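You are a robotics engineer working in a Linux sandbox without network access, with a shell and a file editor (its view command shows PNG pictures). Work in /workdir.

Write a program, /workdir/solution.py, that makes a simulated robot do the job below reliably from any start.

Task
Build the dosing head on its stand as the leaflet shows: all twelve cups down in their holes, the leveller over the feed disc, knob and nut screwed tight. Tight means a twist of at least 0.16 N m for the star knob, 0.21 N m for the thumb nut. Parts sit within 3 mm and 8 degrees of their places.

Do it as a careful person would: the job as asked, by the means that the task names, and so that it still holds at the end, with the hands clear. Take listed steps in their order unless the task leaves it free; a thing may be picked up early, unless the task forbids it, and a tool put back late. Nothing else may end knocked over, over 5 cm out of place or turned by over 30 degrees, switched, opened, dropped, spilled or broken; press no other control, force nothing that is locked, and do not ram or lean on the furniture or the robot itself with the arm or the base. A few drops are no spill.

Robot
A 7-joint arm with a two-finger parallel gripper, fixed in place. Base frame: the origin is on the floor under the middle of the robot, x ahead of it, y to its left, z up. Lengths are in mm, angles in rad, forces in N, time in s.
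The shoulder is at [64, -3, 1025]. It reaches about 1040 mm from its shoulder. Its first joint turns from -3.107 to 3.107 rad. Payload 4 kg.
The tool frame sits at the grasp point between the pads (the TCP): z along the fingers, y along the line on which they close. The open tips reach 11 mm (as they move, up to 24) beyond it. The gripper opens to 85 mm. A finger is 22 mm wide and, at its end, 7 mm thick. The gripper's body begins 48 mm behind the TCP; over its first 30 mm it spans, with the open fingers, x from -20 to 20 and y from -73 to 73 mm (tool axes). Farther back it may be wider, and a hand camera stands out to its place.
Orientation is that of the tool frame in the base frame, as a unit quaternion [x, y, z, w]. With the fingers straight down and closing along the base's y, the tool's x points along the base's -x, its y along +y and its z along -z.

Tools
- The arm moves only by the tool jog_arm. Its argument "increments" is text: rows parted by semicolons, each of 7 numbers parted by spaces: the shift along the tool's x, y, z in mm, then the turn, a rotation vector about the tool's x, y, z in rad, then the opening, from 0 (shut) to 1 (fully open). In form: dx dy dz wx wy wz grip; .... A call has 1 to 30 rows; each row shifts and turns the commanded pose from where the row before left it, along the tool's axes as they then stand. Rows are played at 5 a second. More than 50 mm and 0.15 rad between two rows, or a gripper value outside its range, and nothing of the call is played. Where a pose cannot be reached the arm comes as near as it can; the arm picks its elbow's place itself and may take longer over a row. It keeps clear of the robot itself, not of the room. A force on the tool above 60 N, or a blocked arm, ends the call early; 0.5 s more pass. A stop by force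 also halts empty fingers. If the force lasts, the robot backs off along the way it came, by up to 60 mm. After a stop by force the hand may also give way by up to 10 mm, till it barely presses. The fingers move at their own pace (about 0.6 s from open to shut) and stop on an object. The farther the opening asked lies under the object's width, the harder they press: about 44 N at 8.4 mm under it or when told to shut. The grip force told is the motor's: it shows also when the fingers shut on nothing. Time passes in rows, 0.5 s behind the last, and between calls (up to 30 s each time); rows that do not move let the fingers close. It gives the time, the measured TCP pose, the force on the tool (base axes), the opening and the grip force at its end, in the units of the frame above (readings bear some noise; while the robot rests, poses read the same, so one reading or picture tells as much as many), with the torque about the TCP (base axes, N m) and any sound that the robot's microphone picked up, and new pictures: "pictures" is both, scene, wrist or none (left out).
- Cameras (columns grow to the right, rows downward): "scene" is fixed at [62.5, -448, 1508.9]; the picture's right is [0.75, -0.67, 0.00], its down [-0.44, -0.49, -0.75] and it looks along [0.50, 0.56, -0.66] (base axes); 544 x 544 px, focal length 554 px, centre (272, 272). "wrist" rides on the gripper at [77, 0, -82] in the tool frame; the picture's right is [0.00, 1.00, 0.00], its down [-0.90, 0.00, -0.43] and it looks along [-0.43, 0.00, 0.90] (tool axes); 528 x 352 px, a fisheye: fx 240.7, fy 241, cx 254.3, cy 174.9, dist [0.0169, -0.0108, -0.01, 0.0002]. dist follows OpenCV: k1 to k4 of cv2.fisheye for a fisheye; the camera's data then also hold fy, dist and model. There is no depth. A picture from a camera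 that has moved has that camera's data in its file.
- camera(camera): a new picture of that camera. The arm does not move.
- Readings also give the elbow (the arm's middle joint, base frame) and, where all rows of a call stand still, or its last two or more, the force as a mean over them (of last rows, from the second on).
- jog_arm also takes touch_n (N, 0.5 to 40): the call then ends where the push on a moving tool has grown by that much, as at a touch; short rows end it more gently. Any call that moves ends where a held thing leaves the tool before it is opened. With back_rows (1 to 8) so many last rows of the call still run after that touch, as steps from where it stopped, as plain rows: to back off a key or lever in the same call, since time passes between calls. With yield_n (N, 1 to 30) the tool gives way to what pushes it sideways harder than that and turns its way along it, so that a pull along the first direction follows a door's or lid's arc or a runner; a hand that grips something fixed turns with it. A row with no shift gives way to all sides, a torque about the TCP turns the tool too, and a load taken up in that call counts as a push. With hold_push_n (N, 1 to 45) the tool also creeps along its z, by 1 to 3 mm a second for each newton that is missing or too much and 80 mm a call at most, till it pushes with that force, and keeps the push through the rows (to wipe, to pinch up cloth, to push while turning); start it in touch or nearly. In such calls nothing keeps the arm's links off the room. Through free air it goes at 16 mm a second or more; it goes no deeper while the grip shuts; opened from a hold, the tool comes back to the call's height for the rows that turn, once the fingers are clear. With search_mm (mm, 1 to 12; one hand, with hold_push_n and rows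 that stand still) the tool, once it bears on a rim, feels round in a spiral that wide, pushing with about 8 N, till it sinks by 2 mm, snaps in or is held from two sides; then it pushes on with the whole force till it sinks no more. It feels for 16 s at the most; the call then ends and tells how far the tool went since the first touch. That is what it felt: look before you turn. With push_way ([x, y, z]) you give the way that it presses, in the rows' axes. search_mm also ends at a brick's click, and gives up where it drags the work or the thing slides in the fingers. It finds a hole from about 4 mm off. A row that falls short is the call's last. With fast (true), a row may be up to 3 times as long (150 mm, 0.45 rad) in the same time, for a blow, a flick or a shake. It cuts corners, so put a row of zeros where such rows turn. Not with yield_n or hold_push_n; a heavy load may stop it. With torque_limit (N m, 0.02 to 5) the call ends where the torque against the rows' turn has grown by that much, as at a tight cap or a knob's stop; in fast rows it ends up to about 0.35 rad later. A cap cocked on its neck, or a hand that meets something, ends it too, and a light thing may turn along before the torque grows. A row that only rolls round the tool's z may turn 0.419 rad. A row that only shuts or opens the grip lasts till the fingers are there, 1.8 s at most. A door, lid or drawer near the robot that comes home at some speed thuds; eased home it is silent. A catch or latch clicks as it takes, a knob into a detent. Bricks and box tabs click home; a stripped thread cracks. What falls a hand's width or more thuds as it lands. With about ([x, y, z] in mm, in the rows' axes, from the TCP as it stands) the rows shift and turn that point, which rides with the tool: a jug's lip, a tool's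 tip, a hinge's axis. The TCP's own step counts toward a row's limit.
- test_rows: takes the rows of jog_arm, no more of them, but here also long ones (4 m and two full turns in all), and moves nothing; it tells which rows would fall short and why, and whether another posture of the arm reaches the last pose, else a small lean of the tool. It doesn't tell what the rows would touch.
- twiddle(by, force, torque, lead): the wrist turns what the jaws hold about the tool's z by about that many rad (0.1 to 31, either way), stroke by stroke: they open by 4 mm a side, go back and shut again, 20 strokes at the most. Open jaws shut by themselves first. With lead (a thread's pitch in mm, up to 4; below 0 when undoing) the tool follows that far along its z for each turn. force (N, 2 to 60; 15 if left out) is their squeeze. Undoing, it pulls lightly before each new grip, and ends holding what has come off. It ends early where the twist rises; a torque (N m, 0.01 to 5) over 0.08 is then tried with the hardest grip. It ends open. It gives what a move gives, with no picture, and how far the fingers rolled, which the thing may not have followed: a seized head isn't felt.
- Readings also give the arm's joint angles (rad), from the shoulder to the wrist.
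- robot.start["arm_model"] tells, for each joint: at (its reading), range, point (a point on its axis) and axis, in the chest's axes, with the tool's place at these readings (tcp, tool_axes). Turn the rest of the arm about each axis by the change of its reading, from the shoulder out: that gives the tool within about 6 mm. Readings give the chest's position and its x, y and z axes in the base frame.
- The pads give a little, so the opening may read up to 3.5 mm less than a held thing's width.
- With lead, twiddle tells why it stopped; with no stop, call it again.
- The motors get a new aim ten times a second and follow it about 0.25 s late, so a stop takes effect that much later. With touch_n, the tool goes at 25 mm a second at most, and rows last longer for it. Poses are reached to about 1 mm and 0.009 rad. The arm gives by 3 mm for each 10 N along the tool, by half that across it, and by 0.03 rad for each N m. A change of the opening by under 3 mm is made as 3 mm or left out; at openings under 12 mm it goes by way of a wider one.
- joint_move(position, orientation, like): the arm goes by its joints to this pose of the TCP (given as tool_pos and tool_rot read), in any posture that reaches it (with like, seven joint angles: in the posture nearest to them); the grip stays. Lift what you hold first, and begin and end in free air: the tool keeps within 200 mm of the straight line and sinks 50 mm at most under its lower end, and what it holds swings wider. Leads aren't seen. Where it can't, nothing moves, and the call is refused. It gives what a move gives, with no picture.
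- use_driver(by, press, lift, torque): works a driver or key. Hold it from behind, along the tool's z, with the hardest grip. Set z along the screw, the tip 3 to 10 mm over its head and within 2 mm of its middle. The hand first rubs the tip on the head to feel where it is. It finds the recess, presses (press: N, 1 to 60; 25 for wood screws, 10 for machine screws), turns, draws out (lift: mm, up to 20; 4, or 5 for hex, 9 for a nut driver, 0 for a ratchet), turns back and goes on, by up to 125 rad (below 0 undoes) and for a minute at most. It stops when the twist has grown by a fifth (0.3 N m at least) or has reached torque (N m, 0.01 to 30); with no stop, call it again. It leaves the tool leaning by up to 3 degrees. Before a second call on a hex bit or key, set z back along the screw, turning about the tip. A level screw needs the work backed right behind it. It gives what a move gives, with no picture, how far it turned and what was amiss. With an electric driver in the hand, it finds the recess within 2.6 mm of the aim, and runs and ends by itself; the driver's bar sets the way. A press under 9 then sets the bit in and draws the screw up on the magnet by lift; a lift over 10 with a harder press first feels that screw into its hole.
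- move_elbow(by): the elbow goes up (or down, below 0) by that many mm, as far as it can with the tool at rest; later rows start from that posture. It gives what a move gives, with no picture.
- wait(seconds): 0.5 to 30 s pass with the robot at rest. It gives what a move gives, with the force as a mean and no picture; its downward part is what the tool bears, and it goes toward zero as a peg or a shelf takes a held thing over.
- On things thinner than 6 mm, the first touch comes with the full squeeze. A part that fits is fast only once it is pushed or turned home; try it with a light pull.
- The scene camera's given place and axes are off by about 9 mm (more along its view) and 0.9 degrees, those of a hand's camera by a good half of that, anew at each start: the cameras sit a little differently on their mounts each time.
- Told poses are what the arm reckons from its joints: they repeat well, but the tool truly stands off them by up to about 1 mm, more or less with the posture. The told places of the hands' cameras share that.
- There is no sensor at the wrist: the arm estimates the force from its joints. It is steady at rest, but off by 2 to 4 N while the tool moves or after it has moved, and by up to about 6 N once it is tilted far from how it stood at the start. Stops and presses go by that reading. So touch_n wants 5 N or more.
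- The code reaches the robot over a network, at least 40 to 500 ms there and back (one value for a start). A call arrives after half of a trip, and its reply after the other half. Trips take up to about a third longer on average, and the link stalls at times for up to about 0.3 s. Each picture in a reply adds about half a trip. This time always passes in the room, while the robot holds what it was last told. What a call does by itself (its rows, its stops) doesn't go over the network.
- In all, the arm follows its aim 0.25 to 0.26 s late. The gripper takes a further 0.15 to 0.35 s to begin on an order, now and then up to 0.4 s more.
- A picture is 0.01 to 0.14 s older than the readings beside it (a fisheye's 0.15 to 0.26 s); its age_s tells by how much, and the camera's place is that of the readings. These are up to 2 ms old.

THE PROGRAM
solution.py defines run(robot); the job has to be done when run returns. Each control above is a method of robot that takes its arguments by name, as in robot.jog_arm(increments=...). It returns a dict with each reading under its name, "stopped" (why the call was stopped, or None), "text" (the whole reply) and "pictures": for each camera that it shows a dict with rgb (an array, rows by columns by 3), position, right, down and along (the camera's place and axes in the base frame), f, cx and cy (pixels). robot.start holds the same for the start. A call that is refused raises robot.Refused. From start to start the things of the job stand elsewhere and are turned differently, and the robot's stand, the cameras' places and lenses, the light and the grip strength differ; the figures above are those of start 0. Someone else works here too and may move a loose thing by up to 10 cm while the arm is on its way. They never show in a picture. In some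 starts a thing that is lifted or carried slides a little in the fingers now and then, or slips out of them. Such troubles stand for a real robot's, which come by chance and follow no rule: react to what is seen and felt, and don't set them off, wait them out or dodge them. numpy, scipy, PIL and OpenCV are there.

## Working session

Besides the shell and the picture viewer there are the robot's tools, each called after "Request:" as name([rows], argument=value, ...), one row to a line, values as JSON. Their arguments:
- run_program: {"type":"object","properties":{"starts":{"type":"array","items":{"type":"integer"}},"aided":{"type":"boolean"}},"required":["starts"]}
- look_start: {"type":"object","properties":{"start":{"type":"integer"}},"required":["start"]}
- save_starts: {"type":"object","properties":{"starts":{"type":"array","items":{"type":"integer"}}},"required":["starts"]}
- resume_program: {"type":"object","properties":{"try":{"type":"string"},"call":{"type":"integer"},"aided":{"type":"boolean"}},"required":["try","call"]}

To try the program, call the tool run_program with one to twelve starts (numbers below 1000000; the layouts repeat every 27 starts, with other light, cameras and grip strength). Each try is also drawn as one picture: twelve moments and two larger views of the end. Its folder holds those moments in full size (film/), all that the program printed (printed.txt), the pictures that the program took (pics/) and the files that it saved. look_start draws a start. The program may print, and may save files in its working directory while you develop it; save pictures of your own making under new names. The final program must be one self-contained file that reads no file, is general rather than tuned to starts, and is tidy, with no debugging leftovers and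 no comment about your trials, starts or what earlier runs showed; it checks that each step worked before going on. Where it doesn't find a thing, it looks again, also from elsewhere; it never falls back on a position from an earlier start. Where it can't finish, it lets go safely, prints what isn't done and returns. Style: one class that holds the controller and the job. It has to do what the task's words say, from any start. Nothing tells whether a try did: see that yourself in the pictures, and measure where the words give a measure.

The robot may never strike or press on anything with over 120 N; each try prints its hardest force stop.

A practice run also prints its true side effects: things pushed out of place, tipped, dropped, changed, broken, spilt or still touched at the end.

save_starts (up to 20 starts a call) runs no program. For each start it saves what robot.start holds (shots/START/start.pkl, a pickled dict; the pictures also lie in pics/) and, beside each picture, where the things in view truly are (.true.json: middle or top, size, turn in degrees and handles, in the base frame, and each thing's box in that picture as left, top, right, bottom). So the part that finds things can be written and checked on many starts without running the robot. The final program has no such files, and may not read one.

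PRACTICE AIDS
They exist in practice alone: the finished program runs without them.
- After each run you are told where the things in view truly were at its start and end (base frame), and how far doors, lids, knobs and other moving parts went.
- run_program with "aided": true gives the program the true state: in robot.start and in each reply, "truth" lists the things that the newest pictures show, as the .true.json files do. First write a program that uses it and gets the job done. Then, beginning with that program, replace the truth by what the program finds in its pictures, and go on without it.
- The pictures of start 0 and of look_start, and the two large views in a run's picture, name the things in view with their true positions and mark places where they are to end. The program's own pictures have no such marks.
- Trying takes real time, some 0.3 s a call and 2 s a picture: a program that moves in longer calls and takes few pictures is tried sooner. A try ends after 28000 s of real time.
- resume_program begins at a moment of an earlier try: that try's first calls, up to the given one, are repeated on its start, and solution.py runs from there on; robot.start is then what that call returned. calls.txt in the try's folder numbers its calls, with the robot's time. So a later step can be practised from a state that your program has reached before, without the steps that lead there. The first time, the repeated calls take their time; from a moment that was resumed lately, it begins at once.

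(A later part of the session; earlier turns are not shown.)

View /workdir/v/c.png

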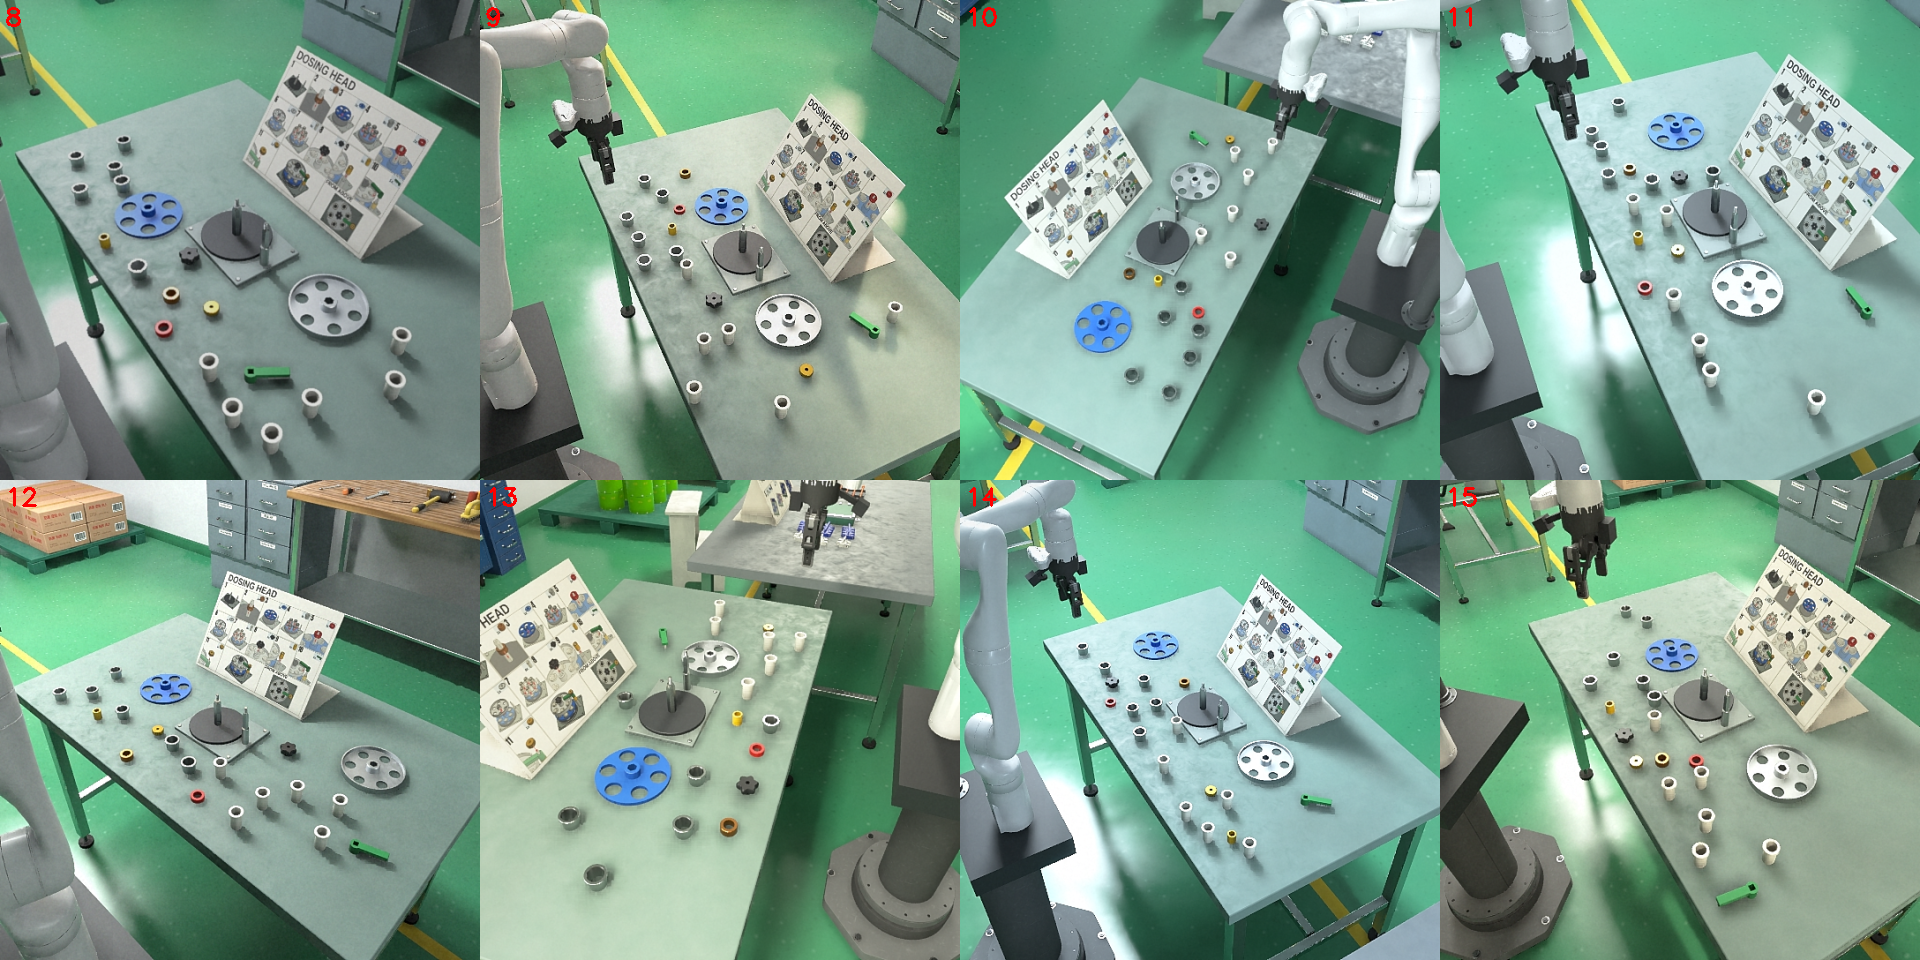

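View /workdir/v/d.png

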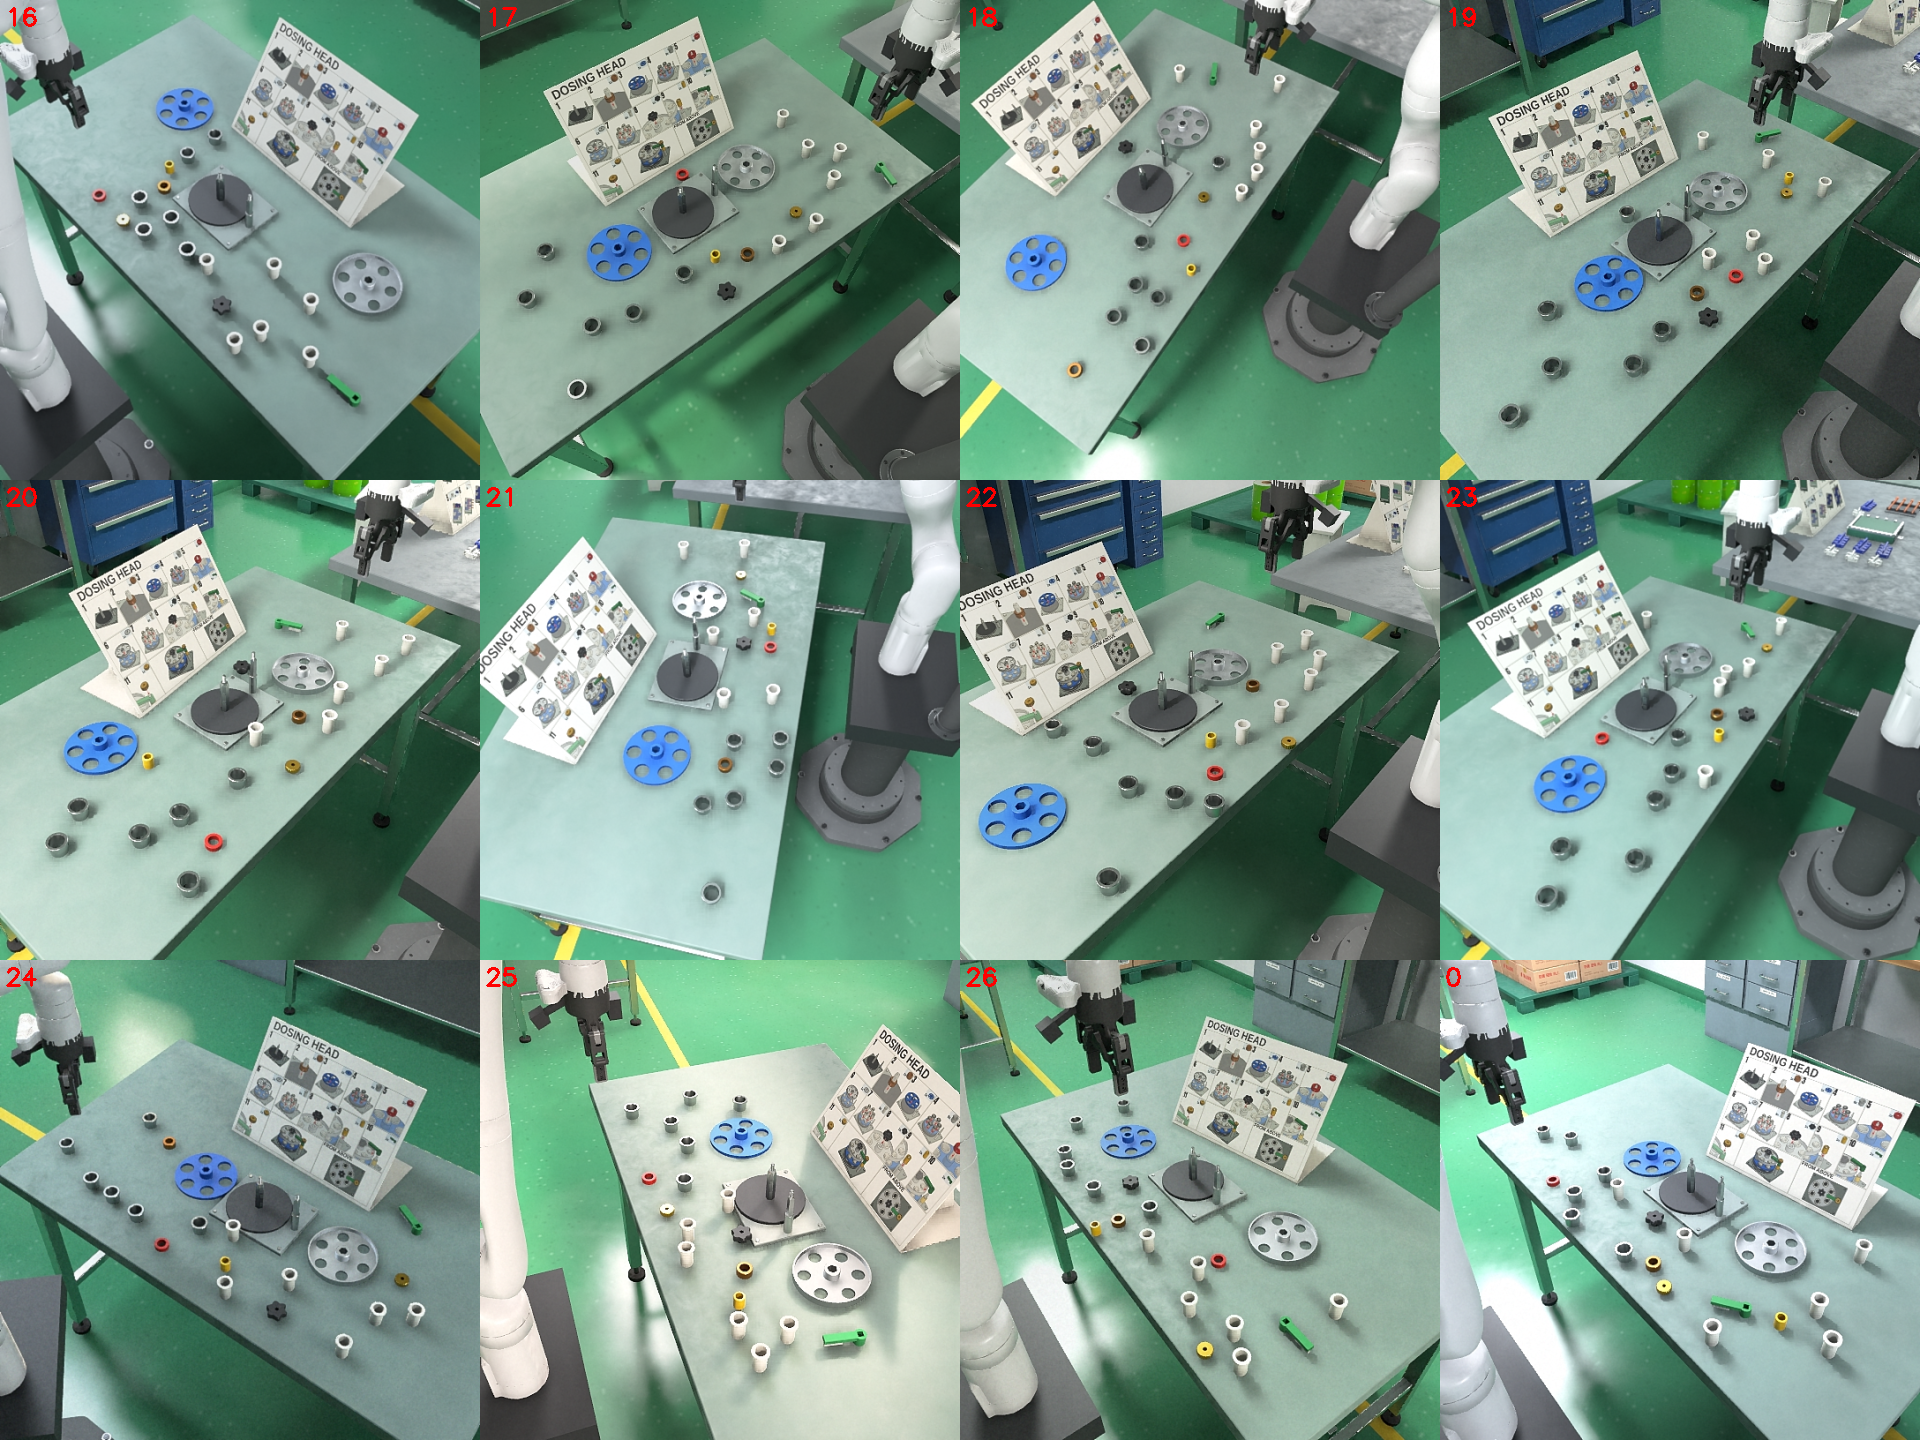

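```bash
cd /workdir; mkdir -p dev; cat > dev/base.py <<'EOF'
import numpy as np, pickle, time
from scipy.spatial.transform import Rotation as Rot
DOWN=np.diag([-1.,1.,-1.])
def Rz(a): return Rot.from_rotvec([0,0,a]).as_matrix()
def Ry(a): return Rot.from_rotvec([0,a,0]).as_matrix()
def Rx(a): return Rot.from_rotvec([a,0,0]).as_matrix()
class B:
    def __init__(s,robot):
        s.r=robot; s.last=robot.start; s.g=s.last['grip_width']/85.1; s.g=min(1,s.g); s.n=0; s.log=[]
    @property
    def p(s): return np.array(s.last['tool_pos'],float)
    @property
    def R(s): return Rot.from_quat(s.last['tool_rot']).as_matrix()
    def jog(s,rows,show=False,**k):
        s.last=s.r.jog_arm(increments='; '.join(' '.join('%.4f'%v for v in r) for r in rows),**k)
        if show: print(s.last['text'])
        return s.last
    def go(s,p,R=None,g=None,step=45,rstep=0.14,hold=0,**k):
        if g is not None: s.g=g
        p0,R0=s.p,s.R
        if R is None: R=R0
        p=np.array(p,float)
        w=Rot.from_matrix(R0.T@R).as_rotvec()
        n=int(max(1,np.ceil(np.linalg.norm(p-p0)/step),np.ceil(np.linalg.norm(w)/rstep)))
        rows=[];Rc=R0
        for i in range(n):
            rows.append([*(Rc.T@(p-p0)/n),*(w/n),s.g]); Rc=Rc@Rot.from_rotvec(w/n).as_matrix()
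        rows+=[[0]*6+[s.g]]*hold
        while len(rows)>30:
            s.jog(rows[:30]); rows=rows[30:]
        s.jog(rows,**k)
        print('go',np.round(p,1),'err',np.round(s.p-p,1),'rot',np.round(Rot.from_matrix(s.R@R.T).as_rotvec(),4),'F',s.last['ft_force'],'w',s.last['grip_width'],s.last['stopped'],'t',s.last['clock'])
        return s.last
    def shot(s,name,cam='wrist'):
        r=s.r.camera(camera=cam)
        d={k:v for k,v in r.items()}
        d['tool_pos']=s.last['tool_pos'];d['tool_rot']=s.last['tool_rot']
        pickle.dump(d,open(f'{name}.pkl','wb'))
        return r
EOF
cat > dev/e1.py <<'EOF'
def run(robot):
    b=B(robot)
    print(robot.start.get('truth'))
    CAM=np.array([77,0,-82.])
    def look(name,target,dist,yaw=0,pitch=0):
        # pitch: camera axis from straight down toward +x
        R=Rz(yaw)@Ry(-(pitch-0.4445))@DOWN
        al=R@np.array([-.43,0,.9028])
        c=np.array(target)-al*dist+ (R@np.array([-.9028,0,-.43]))*dist*0.25
        p=c-R@CAM
        b.go(p,R,hold=1)
        r=b.shot(name)
        return r
    b.go([450,200,1100],DOWN,show=True)
    r=b.shot('o0'); print(r['text'],r.keys())
    look('leaf0',[870,170,880],330,0,1.0)
    look('leaf1',[870,260,900],220,0,1.0)
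    look('leaf2',[870,90,880],220,0,1.0)
    look('leaf3',[840,170,830],220,0,0.95)
    look('st0',[660,190,800],250,0,0.2)
    look('st1',[660,190,840],170,0,0.0)
    look('st2',[660,190,800],200,0,0.9)
    look('st3',[640,120,800],200,0,0.9)
    b.go([600,190,1000],DOWN)
    look('cd0',[686,387,760],200,0,0.2)
    look('cd1',[686,387,760],170,0,0.8)
    b.go([600,190,1000],DOWN)
    look('fd0',[676,-32,760],200,0,0.2)
    look('fd1',[676,-32,760],170,0,0.8)
    look('lv0',[500,-100,760],200,0,0.2)
    look('lv1',[500,-100,760],180,0,0.8)
    look('bu0',[480,120,760],200,0,0.2)
    look('bu1',[500,120,760],180,0,0.8)
    print(b.last['text'])
    print(robot.test_rows(increments='100 0 0 0 0 0 1')['text'])
EOF
cat dev/base.py dev/e1.py > solution.py
```

```text
(no output)
```

Request:
run_program(starts=[0], aided=true)

```text
start 0: the program ran to its end; ended at 40 s after 37 calls; force stops 0; side effects: none; picture: runs/004_start0/film.png
truly, at the start (base frame, mm): thrust bush middle [459.0, 93.0, 748.0], turned 13.0 degrees; cup disc middle [686.0, 387.0, 753.0], turned 22.0 degrees; wide cup middle [429.0, 151.0, 754.0], turned 83.0 degrees; wide cup middle [448.0, 378.0, 754.0], turned -81.0 degrees; wide cup middle [545.0, 397.0, 754.0], turned -6.0 degrees; wide cup middle [401.0, 312.0, 754.0], turned 8.0 degrees; wide cup middle [563.0, 585.0, 754.0], turned 171.0 degrees; wide cup middle [521.0, 662.0, 754.0], turned 146.0 degrees; dose spacer middle [439.0, 466.0, 746.0], turned -22.0 degrees; feed disc middle [676.0, -32.0, 752.0], turned -110.0 degrees; narrow cup middle [530.0, 317.0, 763.0], turned -65.0 degrees; narrow cup middle [541.0, 91.0, 763.0], turned -105.0 degrees; narrow cup middle [570.0, -261.0, 763.0], turned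 -167.0 degrees; narrow cup middle [619.0, -196.0, 763.0], turned -84.0 degrees; narrow cup middle [800.0, -170.0, 763.0], turned 66.0 degrees; narrow cup middle [430.0, -112.0, 763.0], turned 152.0 degrees
truly, at the end (base frame, mm): thrust bush middle [459.0, 93.0, 748.0], turned 13.0 degrees; cup disc middle [686.0, 387.0, 753.0], turned 22.0 degrees; wide cup middle [429.0, 151.0, 754.0], turned 83.0 degrees; wide cup middle [448.0, 378.0, 754.0], turned -81.0 degrees; wide cup middle [545.0, 397.0, 754.0], turned -6.0 degrees; wide cup middle [401.0, 312.0, 754.0], turned 8.0 degrees; wide cup middle [563.0, 585.0, 754.0], turned 171.0 degrees; dose spacer middle [439.0, 466.0, 746.0], turned -22.0 degrees; feed disc middle [676.0, -32.0, 752.0], turned -110.0 degrees; narrow cup middle [530.0, 317.0, 763.0], turned -65.0 degrees; narrow cup middle [541.0, 91.0, 763.0], turned -105.0 degrees; narrow cup middle [570.0, -261.0, 763.0], turned -167.0 degrees; narrow cup middle [619.0, -196.0, 763.0], turned -84.0 degrees; narrow cup middle [800.0, -170.0, 763.0], turned 66.0 degrees; narrow cup middle [430.0, -112.0, 763.0], turned 152.0 degrees; post sleeve middle [548.0, -169.0, 753.0], turned 44.0 degrees
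truth', 'pictures'])
go [ 745.6  170.  1098.7] err [ 0.5 -0.2  1.2] rot [ 0.0025  0.0005 -0.0014] F [1.7, -1.6, 0.6] w 85.1 None t 4.2
go [ 823.3  260.  1036.1] err [-0.9  0.5 -0.9] rot [-0.0077 -0.0014 -0.0022] F [0.9, -1.7, 0.9] w 85.1 None t 5.8
go [ 823.3   90.  1016.1] err [ 1.6  0.1 -0.1] rot [-0.0005 -0.0038  0.0019] F [1.0, -1.0, -0.6] w 85.1 None t 7.6
go [800.1 170.  968.2] err [-1.   1.   0.5] rot [-0.001   0.0025  0.0039] F [1.6, -0.1, -0.1] w 85.1 None t 9.1
go [726.4 190.  959.2] err [31.2 -9.1  3.6] rot [ 0.008  -0.3365 -0.001 ] F [0.3, 0.0, 0.1] w 85.1 None t 11.5
go [736.8 190.  902.9] err [20.  -8.9 59.4] rot [ 0.0039 -0.5345 -0.0009] F [1.6, -0.1, 0.0] w 85.1 None t 12.5
go [639.6 190.  923.7] err [-0.3 -0.5 -0.4] rot [-0.0005  0.0015  0.0019] F [-0.5, -1.4, -0.5] w 85.1 None t 15.5
go [619.6 120.  923.7] err [-0.2  0.   0.1] rot [0.0019 0.0015 0.0005] F [0.3, -1.5, -0.2] w 85.1 None t 16.8
go [ 600.  190. 1000.] err [ 0.4 -0.1 -0.8] rot [-0.002 -0.004 -0.004] F [0.0, 0.1, 0.3] w 85.1 None t 18.5
go [750.1 387.  867.7] err [ -82.1 -106.2   70.7] rot [ 0.002  -0.1324 -0.0002] F [0.1, -0.6, 1.3] w 85.1 None t 20.7
go [694.4 387.  858.9] err [ 1.1 -0.7  0.8] rot [ 0.0023  0.0038 -0.0016] F [0.6, 1.0, 3.6] w 85.1 None t 23.6
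go [ 600.  190. 1000.] err [-1.2  0.4  0.3] rot [ 0.004 -0.008  0.008] F [-0.1, -0.4, 0.7] w 85.1 None t 25.5
go [740.1 -32.  867.7] err [-28.9  41.6  25.8] rot [-0.0045 -0.0501 -0.0035] F [0.4, -0.5, 0.4] w 85.1 None t 28.3
go [684.4 -32.  858.9] err [0.  0.1 0.4] rot [ 0.0027  0.0015 -0.0036] F [1.1, 0.0, 0.9] w 85.1 None t 30.8
go [ 564.1 -100.   867.7] err [ 0.3 -0.1  0.1] rot [ 0.0002 -0.      0.002 ] F [1.0, 1.0, -1.3] w 85.1 None t 32.8
go [ 503.  -100.   867.6] err [-0.1 -0.3 -0. ] rot [-0.0056  0.0015 -0.003 ] F [-0.3, -0.5, -0.6] w 85.1 None t 35.5
go [544.1 120.  867.7] err [-0.6  0.3  0.6] rot [ 0.0027 -0.006   0.0057] F [-0.3, -0.1, -0.7] w 85.1 None t 38.1
go [503.  120.  867.6] err [-0.2  0.1 -0.2] rot [-0.0039  0.0078 -0.0007] F [0.2, -0.4, -0.7] w 85.1 None t 40.0
clock: 40.0
tool_pos: [502.8, 120.1, 867.4]
tool_rot: [0.0, 0.985, -0.002, 0.173]
ft_force: [0.2, -0.4, -0.7]
torque: [0.2, 0.09, 0.06]
grip_width: 85.1
grasp_force: 0.1
joint angles: [-0.297, 0.602, -0.906, 2.059, 1.154, 0.674, 1.763]
elbow: [281.0, -75.9, 1374.9]
joints allow a turn about the tool's z of: [6.283, -1.396]
chest position: [-0.1, -0.0, 1024.8]
chest axes: [[1.0, 0.0, 0.0], [0.0, 1.0, 0.0], [0.0, 0.0, 1.0]]
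every row is in reach
```

```bash
cd /workdir; ls runs/004_start0 runs/004_start0/pics | head -60; head -c 1500 runs/004_start0/calls.txt; grep -v "^\[" runs/004_start0/printed.txt | head -40 | cut -c1-600
cat > dev/mont.py <<'EOF'
import sys,pickle,cv2,numpy as np
def load(f):
    if f.endswith('.pkl'):
        d=pickle.load(open(f,'rb')); p=d['pictures'] if 'pictures' in d else {'x':d}
        return list(p.values())[-1]['rgb'][:,:,::-1].copy()
    return cv2.imread(f)
out,cols,sc=sys.argv[1],int(sys.argv[2]),float(sys.argv[3])
ims=[]
for f in sys.argv[4:]:
    im=cv2.resize(load(f),None,fx=sc,fy=sc,interpolation=cv2.INTER_CUBIC if sc>1 else cv2.INTER_AREA); cv2.putText(im,f.split('/')[-1][:-4],(5,18),0,0.6,(0,0,255),2); ims.append(im)
while len(ims)%cols: ims.append(ims[0]*0)
cv2.imwrite(out,np.vstack([np.hstack(ims[i:i+cols]) for i in range(0,len(ims),cols)]))
EOF
R=runs/004_start0; python3 dev/mont.py v/a.png 2 1.8 $R/leaf?.pkl; python3 dev/mont.py v/b.png 2 1.8 $R/st?.pkl
```

```text
runs/004_start0:
bu0.pkl
bu1.pkl
calls.txt
cd0.pkl
cd1.pkl
fd0.pkl
fd1.pkl
film
film.png
leaf0.pkl
leaf1.pkl
leaf2.pkl
leaf3.pkl
lv0.pkl
lv1.pkl
o0.pkl
pics
printed.txt
solution.py
st0.pkl
st1.pkl
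st2.pkl
st3.pkl

runs/004_start0/pics:
000_scene.json
000_scene.png
000_wrist.json
000_wrist.png
002_wrist.json
002_wrist.png
004_wrist.json
004_wrist.png
007_wrist.json
007_wrist.png
009_wrist.json
009_wrist.png
011_wrist.json
011_wrist.png
014_wrist.json
014_wrist.png
016_wrist.json
016_wrist.png
018_wrist.json
018_wrist.png
021_wrist.json
021_wrist.png
024_wrist.json
024_wrist.png
027_wrist.json
027_wrist.png
030_wrist.json
030_wrist.png
033_wrist.json
033_wrist.png
035_wrist.json
035_wrist.png
037_wrist.json
037_wrist.png
1 1.7 s jog_arm
2 1.8 s camera
3 4.2 s jog_arm
4 4.2 s camera
5 5.8 s jog_arm
6 5.9 s camera
7 7.6 s jog_arm
8 7.7 s camera
9 9.1 s jog_arm
10 9.2 s camera
11 11.5 s jog_arm
12 11.5 s camera
13 12.5 s jog_arm
14 12.5 s camera
15 15.5 s jog_arm
16 15.6 s camera
17 16.8 s jog_arm
18 16.9 s camera
19 18.5 s jog_arm
20 20.7 s jog_arm
21 20.8 s camera
22 23.6 s jog_arm
23 23.7 s camera
24 25.5 s jog_arm
25 28.3 s jog_arm
26 28.4 s camera
27 30.8 s jog_arm
28 30.9 s camera
29 32.8 s jog_arm
30 32.9 s camera
31 35.5 s jog_arm
32 35.5 s camera
33 38.1 s jog_arm
34 38.2 s camera
35 40.0 s jog_arm
36 40.0 s camera
37 40.2 s test_rows
clock: 1.7
tool_pos: [449.6, 199.4, 1099.3]
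tool_rot: [0.0, 1.0, 0.001, -0.001]
ft_force: [1.6, 0.9, 1.1]
torque: [-0.08, -0.01, -0.03]
grip_width: 85.1
grasp_force: 0.1
joint angles: [0.538, 0.298, 0.098, 1.332, -0.031, 1.515, 2.7]
elbow: [169.2, 58.9, 1427.0]
joints allow a turn about the tool's z of: [6.283, -0.349]
chest position: [-0.1, -0.0, 1024.8]
chest axes: [[1.0, -0.0001, 0.0], [0.0001, 1.0, 0.0], [0.0, 0.0, 1.0]]
go [ 450.  200. 1100.] err [-0.4 -0.6 -0.7] rot [0.002 0.002 0.   ] F [1.6, 0.9, 1.1] w 85.1 None t 1.7
taken dict_keys(['stopped', 'text', 'taken', 'truth', 'pictures'])
go [ 745.6  170.  1098.7] err [ 0.5 -0.2  1.2] rot [ 0.0025  0.0005 -0.0014] F [1.7, -1.6, 0.6] w 85.1 None t 4.2
go [ 823.3  260.  1036.1] err [-0.9  0.5 -0.9] rot [-0.0077 -0.0014 -0.0022] F [0.9, -1.7, 0.9] w 85.1 None t 5.8
go [ 823.3   90.  1016.1] err [ 1.6  0.1 -0.1] rot [-0.0005 -0.0038  0.0019] F [1.0, -1.0, -0.6] w 85.1 None t 7.6
go [800.1 170.  968.2] err [-1.   1.   0.5] rot [-0.001   0.0025  0.0039] F [1.6, -0.1, -0.1] w 85.1 None t 9.1
go [726.4 190.  959.2] err [31.2 -9.1  3.6] rot [ 0.008  -0.3365 -0.001 ] F [0.3, 0.0, 0.1] w 85.1 None t 11.5
go [736.8 190.  902.9] err [20.  -8.9 59.4] rot [ 0.0039 -0.5345 -0.0009] F [1.6, -0.1, 0.0] w 85.1 None t 12.5
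go [639.6 190.  923.7] err [-0.3 -0.5 -0.4] rot [-0.0005  0.0015  0.0019] F [-0.5, -1.4, -0.5] w 85.1 None t 15.5
go [619.6 120.  923.7] err [-0.2  0.   0.1] rot [0.0019 0.0015 0.0005] F [0.3, -1.5, -0.2] w 85.1 None t 16.8
go [ 600.  190. 1000.] err [ 0.4 -0.1 -0.8] rot [-0.002 -0.004 -0.004] F [0.0, 0.1, 0.3] w 85.1 None t 18.5
go [750.1 387.  867.7] err [ -82.1 -106.2   70.7] rot [ 0.002  -0.1324 -0.0002] F [0.1, -0.6, 1.3] w 85.1 None t 20.7
go [694.4 387.  858.9] err [ 1.1 -0.7  0.8] rot [ 0.0023  0.0038 -0.0016] F [0.6, 1.0, 3.6] w 85.1 None t 23.6
go [ 600.  190. 1000.] err [-1.2  0.4  0.3] rot [ 0.004 -0.008  0.008] F [-0.1, -0.4, 0.7] w 85.1 None t 25.5
go [740.1 -32.  867.7] err [-28.9  41.6  25.8] rot [-0.0045 -0.0501 -0.0035] F [0.4, -0.5, 0.4] w 85.1 None t 28.3
go [684.4 -32.  858.9] err [0.  0.1 0.4] rot [ 0.0027  0.0015 -0.0036] F [1.1, 0.0, 0.9] w 85.1 None t 30.8
go [ 564.1 -100.   867.7] err [ 0.3 -0.1  0.1] rot [ 0.0002 -0.      0.002 ] F [1.0, 1.0, -1.3] w 85.1 None t 32.8
go [ 503.  -100.   867.6] err [-0.1 -0.3 -0. ] rot [-0.0056  0.0015 -0.003 ] F [-0.3, -0.5, -0.6] w 85.1 None t 35.5
go [544.1 120.  867.7] err [-0.6  0.3  0.6] rot [ 0.0027 -0.006   0.0057] F [-0.3, -0.1, -0.7] w 85.1 None t 38.1
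go [503.  120.  867.6] err [-0.2  0.1 -0.2] rot [-0.0039  0.0078 -0.0007] F [0.2, -0.4, -0.7] w 85.1 None t 40.0
clock: 40.0
tool_pos: [502.8, 120.1, 867.4]
tool_rot: [0.0, 0.985, -0.002, 0.173]
ft_force: [0.2, -0.4, -0.7]
torque: [0.2, 0.09, 0.06]
grip_width: 85.1
grasp_force: 0.1
joint angles: [-0.297, 0.602, -0.906, 2.059, 1.154, 0.674, 1.763]
```

View /workdir/v/a.png

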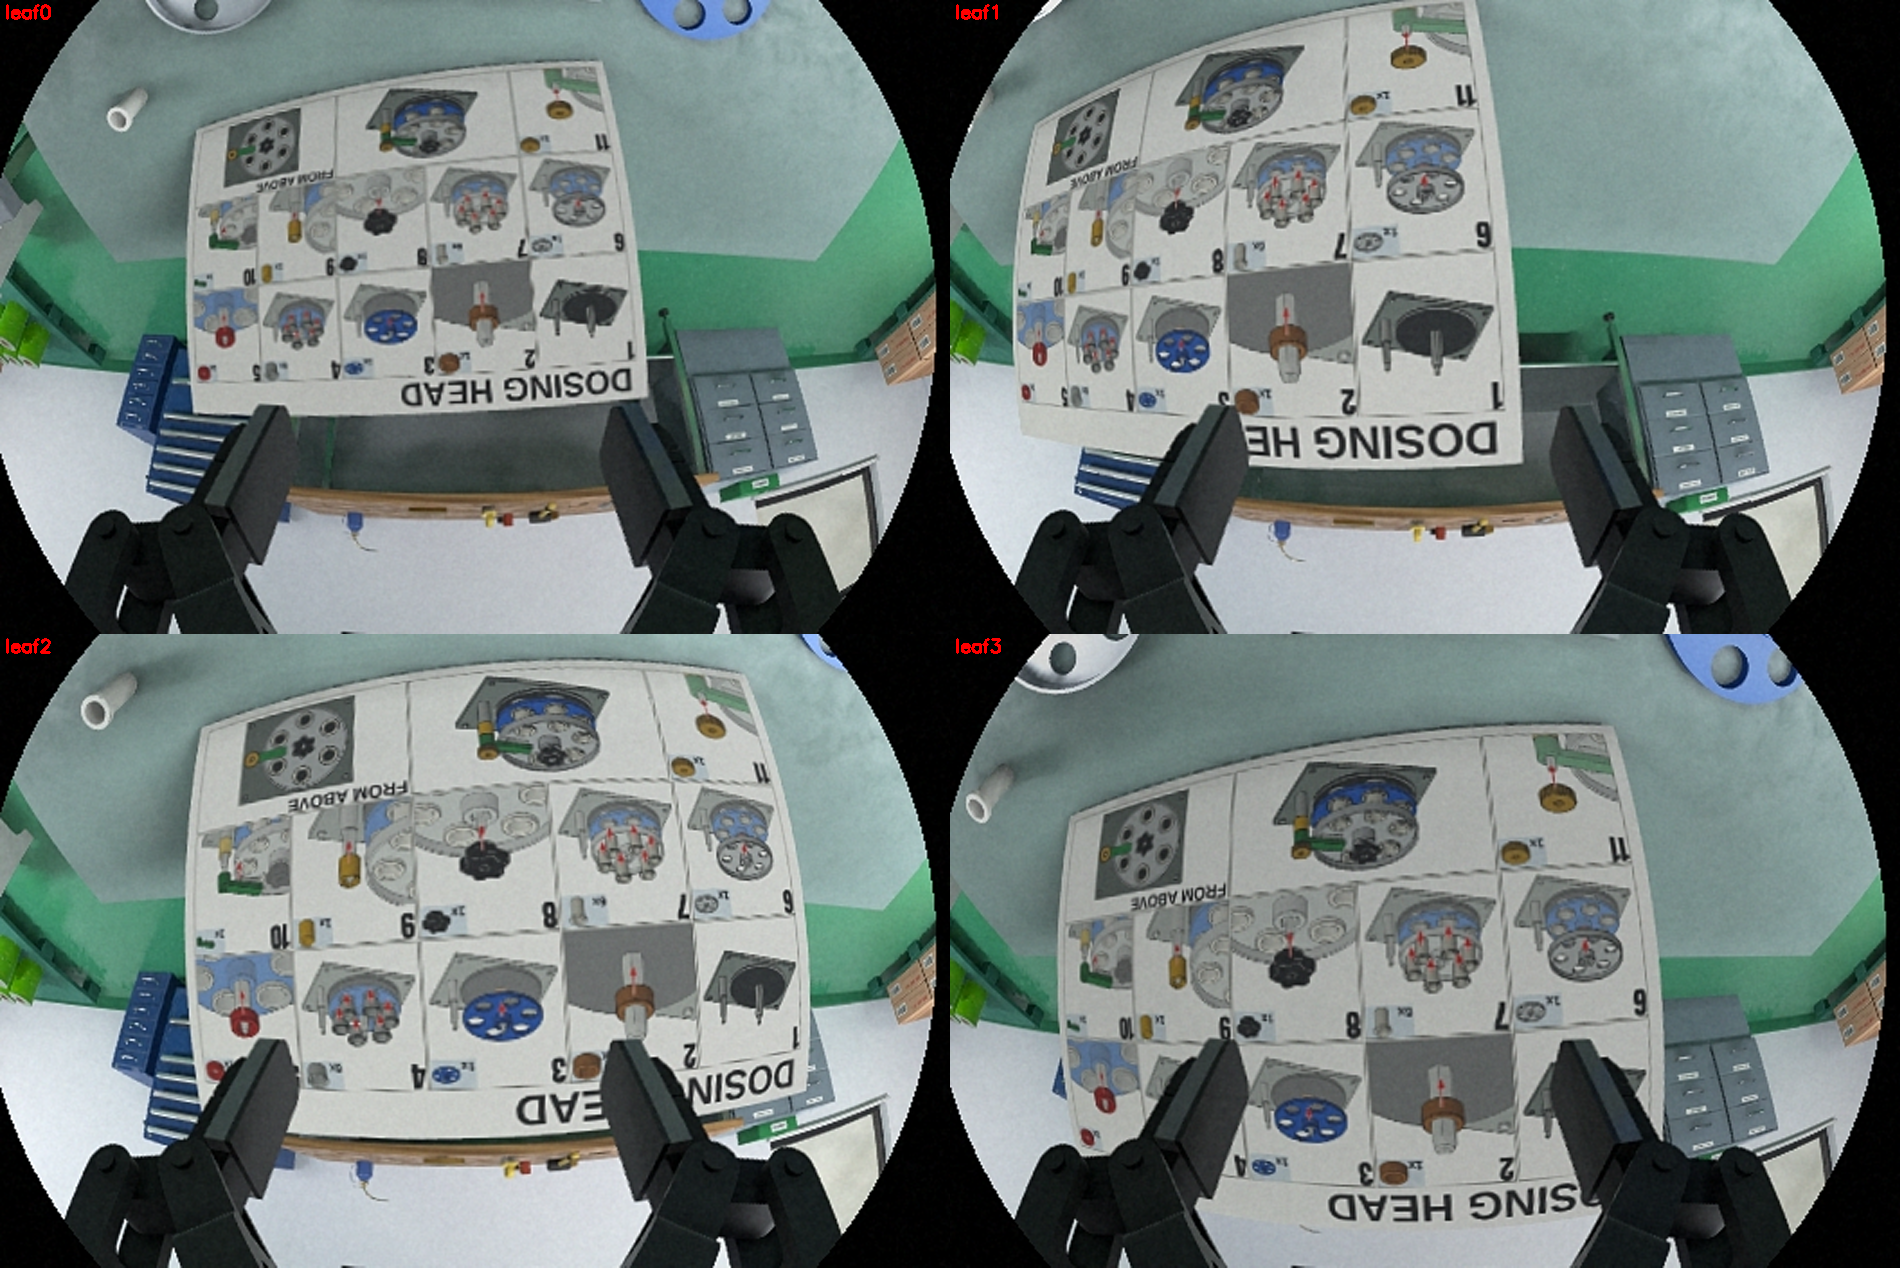

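View /workdir/v/b.png

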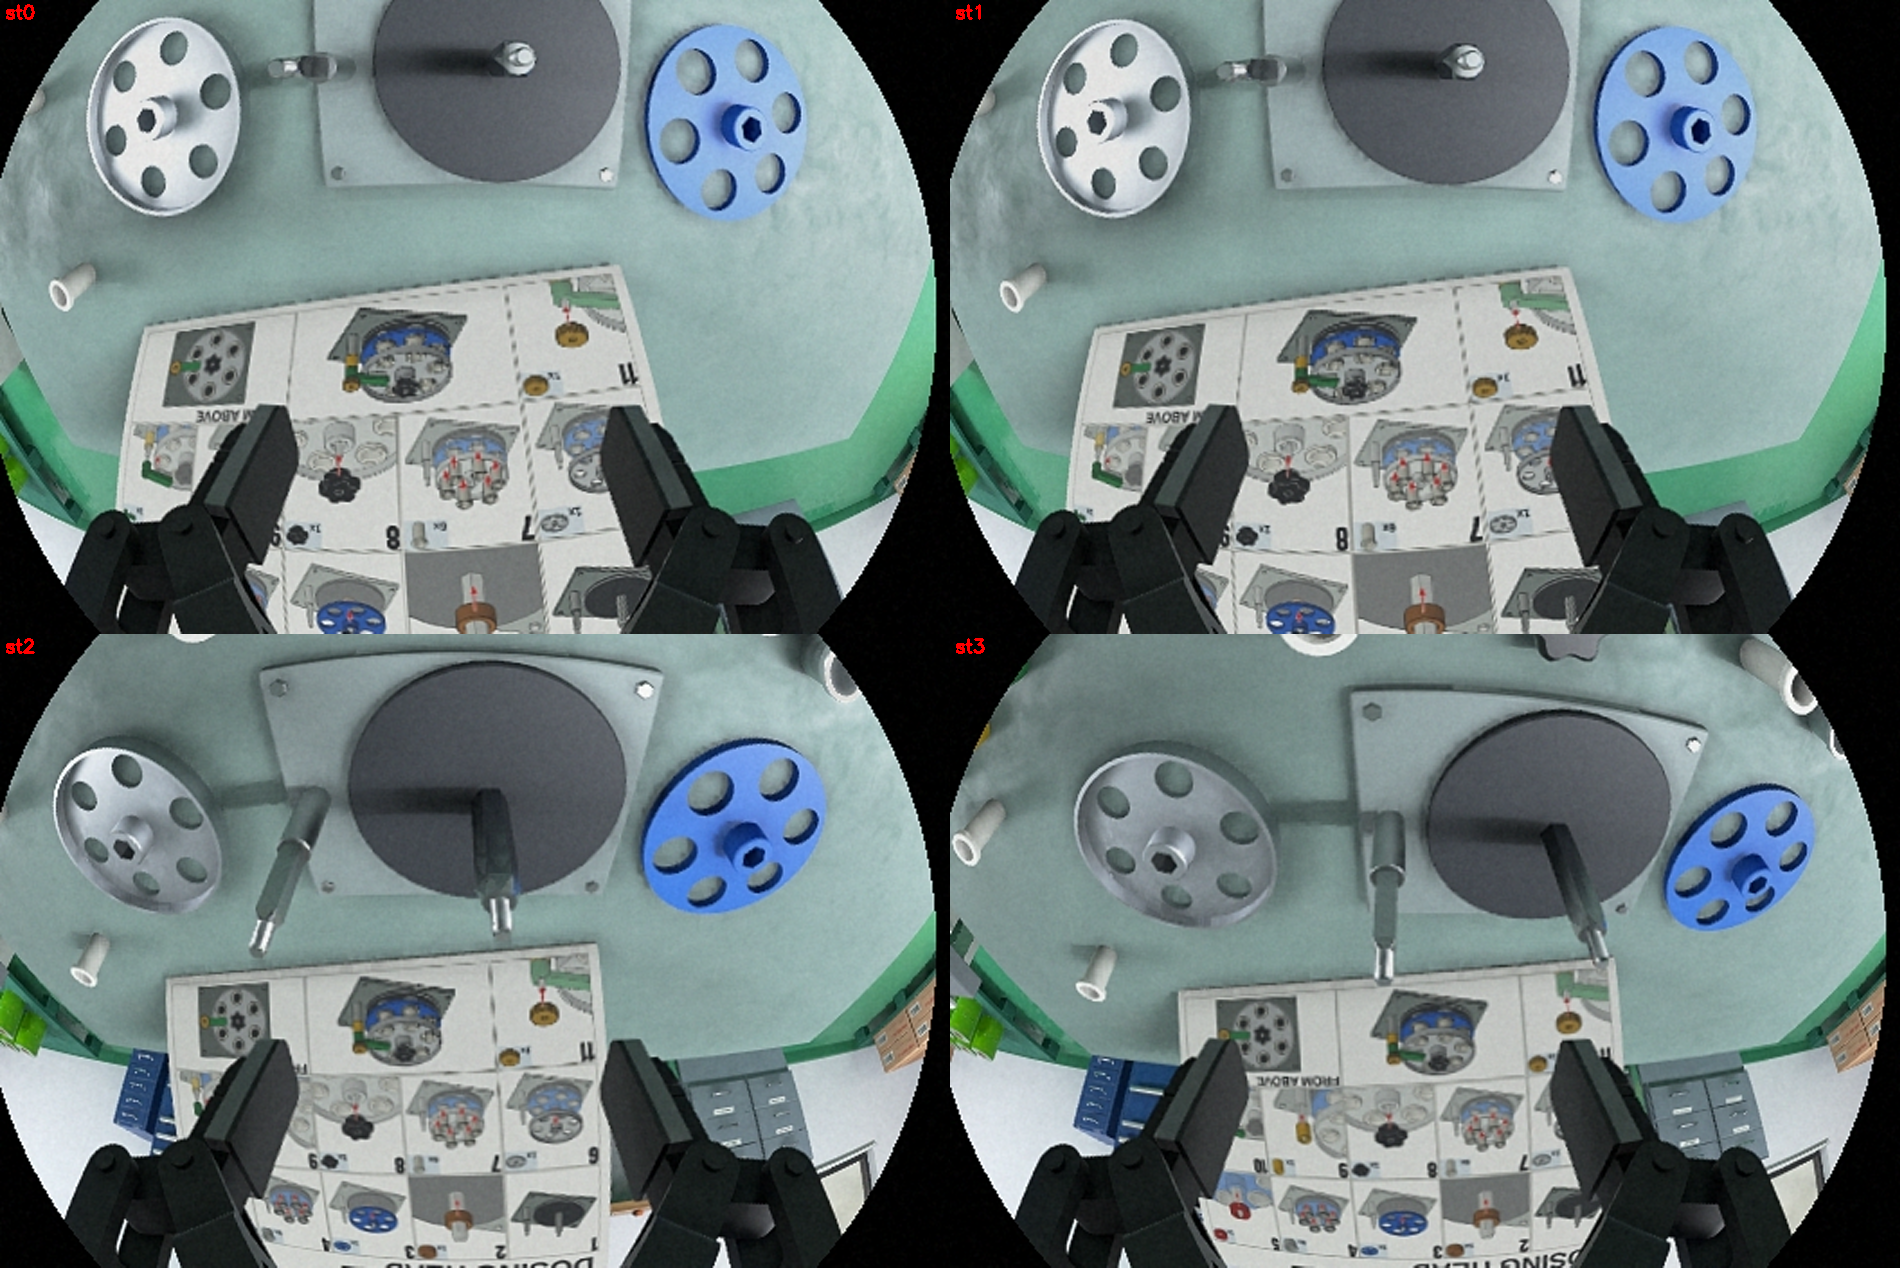

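```bash
cd /workdir; R=runs/004_start0; python3 dev/mont.py v/a.png 2 1.8 $R/cd1.pkl $R/fd0.pkl $R/lv?.pkl;  python3 dev/mont.py v/b.png 2 1.8 $R/bu?.pkl; grep "^\[" $R/printed.txt | head -c 300
python3 - <<'EOF'
import pickle,cv2,numpy as np
im=pickle.load(open('runs/004_start0/leaf3.pkl','rb'))['pictures']['wrist']['rgb'][:,:,::-1]
cv2.imwrite('v/c.png',cv2.resize(im[50:310,50:400][::-1,::-1],None,fx=5,fy=5,interpolation=cv2.INTER_LANCZOS4))
EOF
```

```text
[{'name': 'thrust bush', 'centre': [459.0, 93.0, 748.0], 'size': [32.0, 30.0, 16.0], 'yaw': 13.0, 'tilt': 0, 'foot_top_z': [740.0, 756.0]}, {'name': 'cup disc', 'centre': [686.0, 387.0, 753.0], 'size': [150.0, 148.0, 26.0], 'yaw': 22.0, 'tilt': 0, 'foot_top_z': [740.0, 766.0]}, {'name': 'wide cup', 
```

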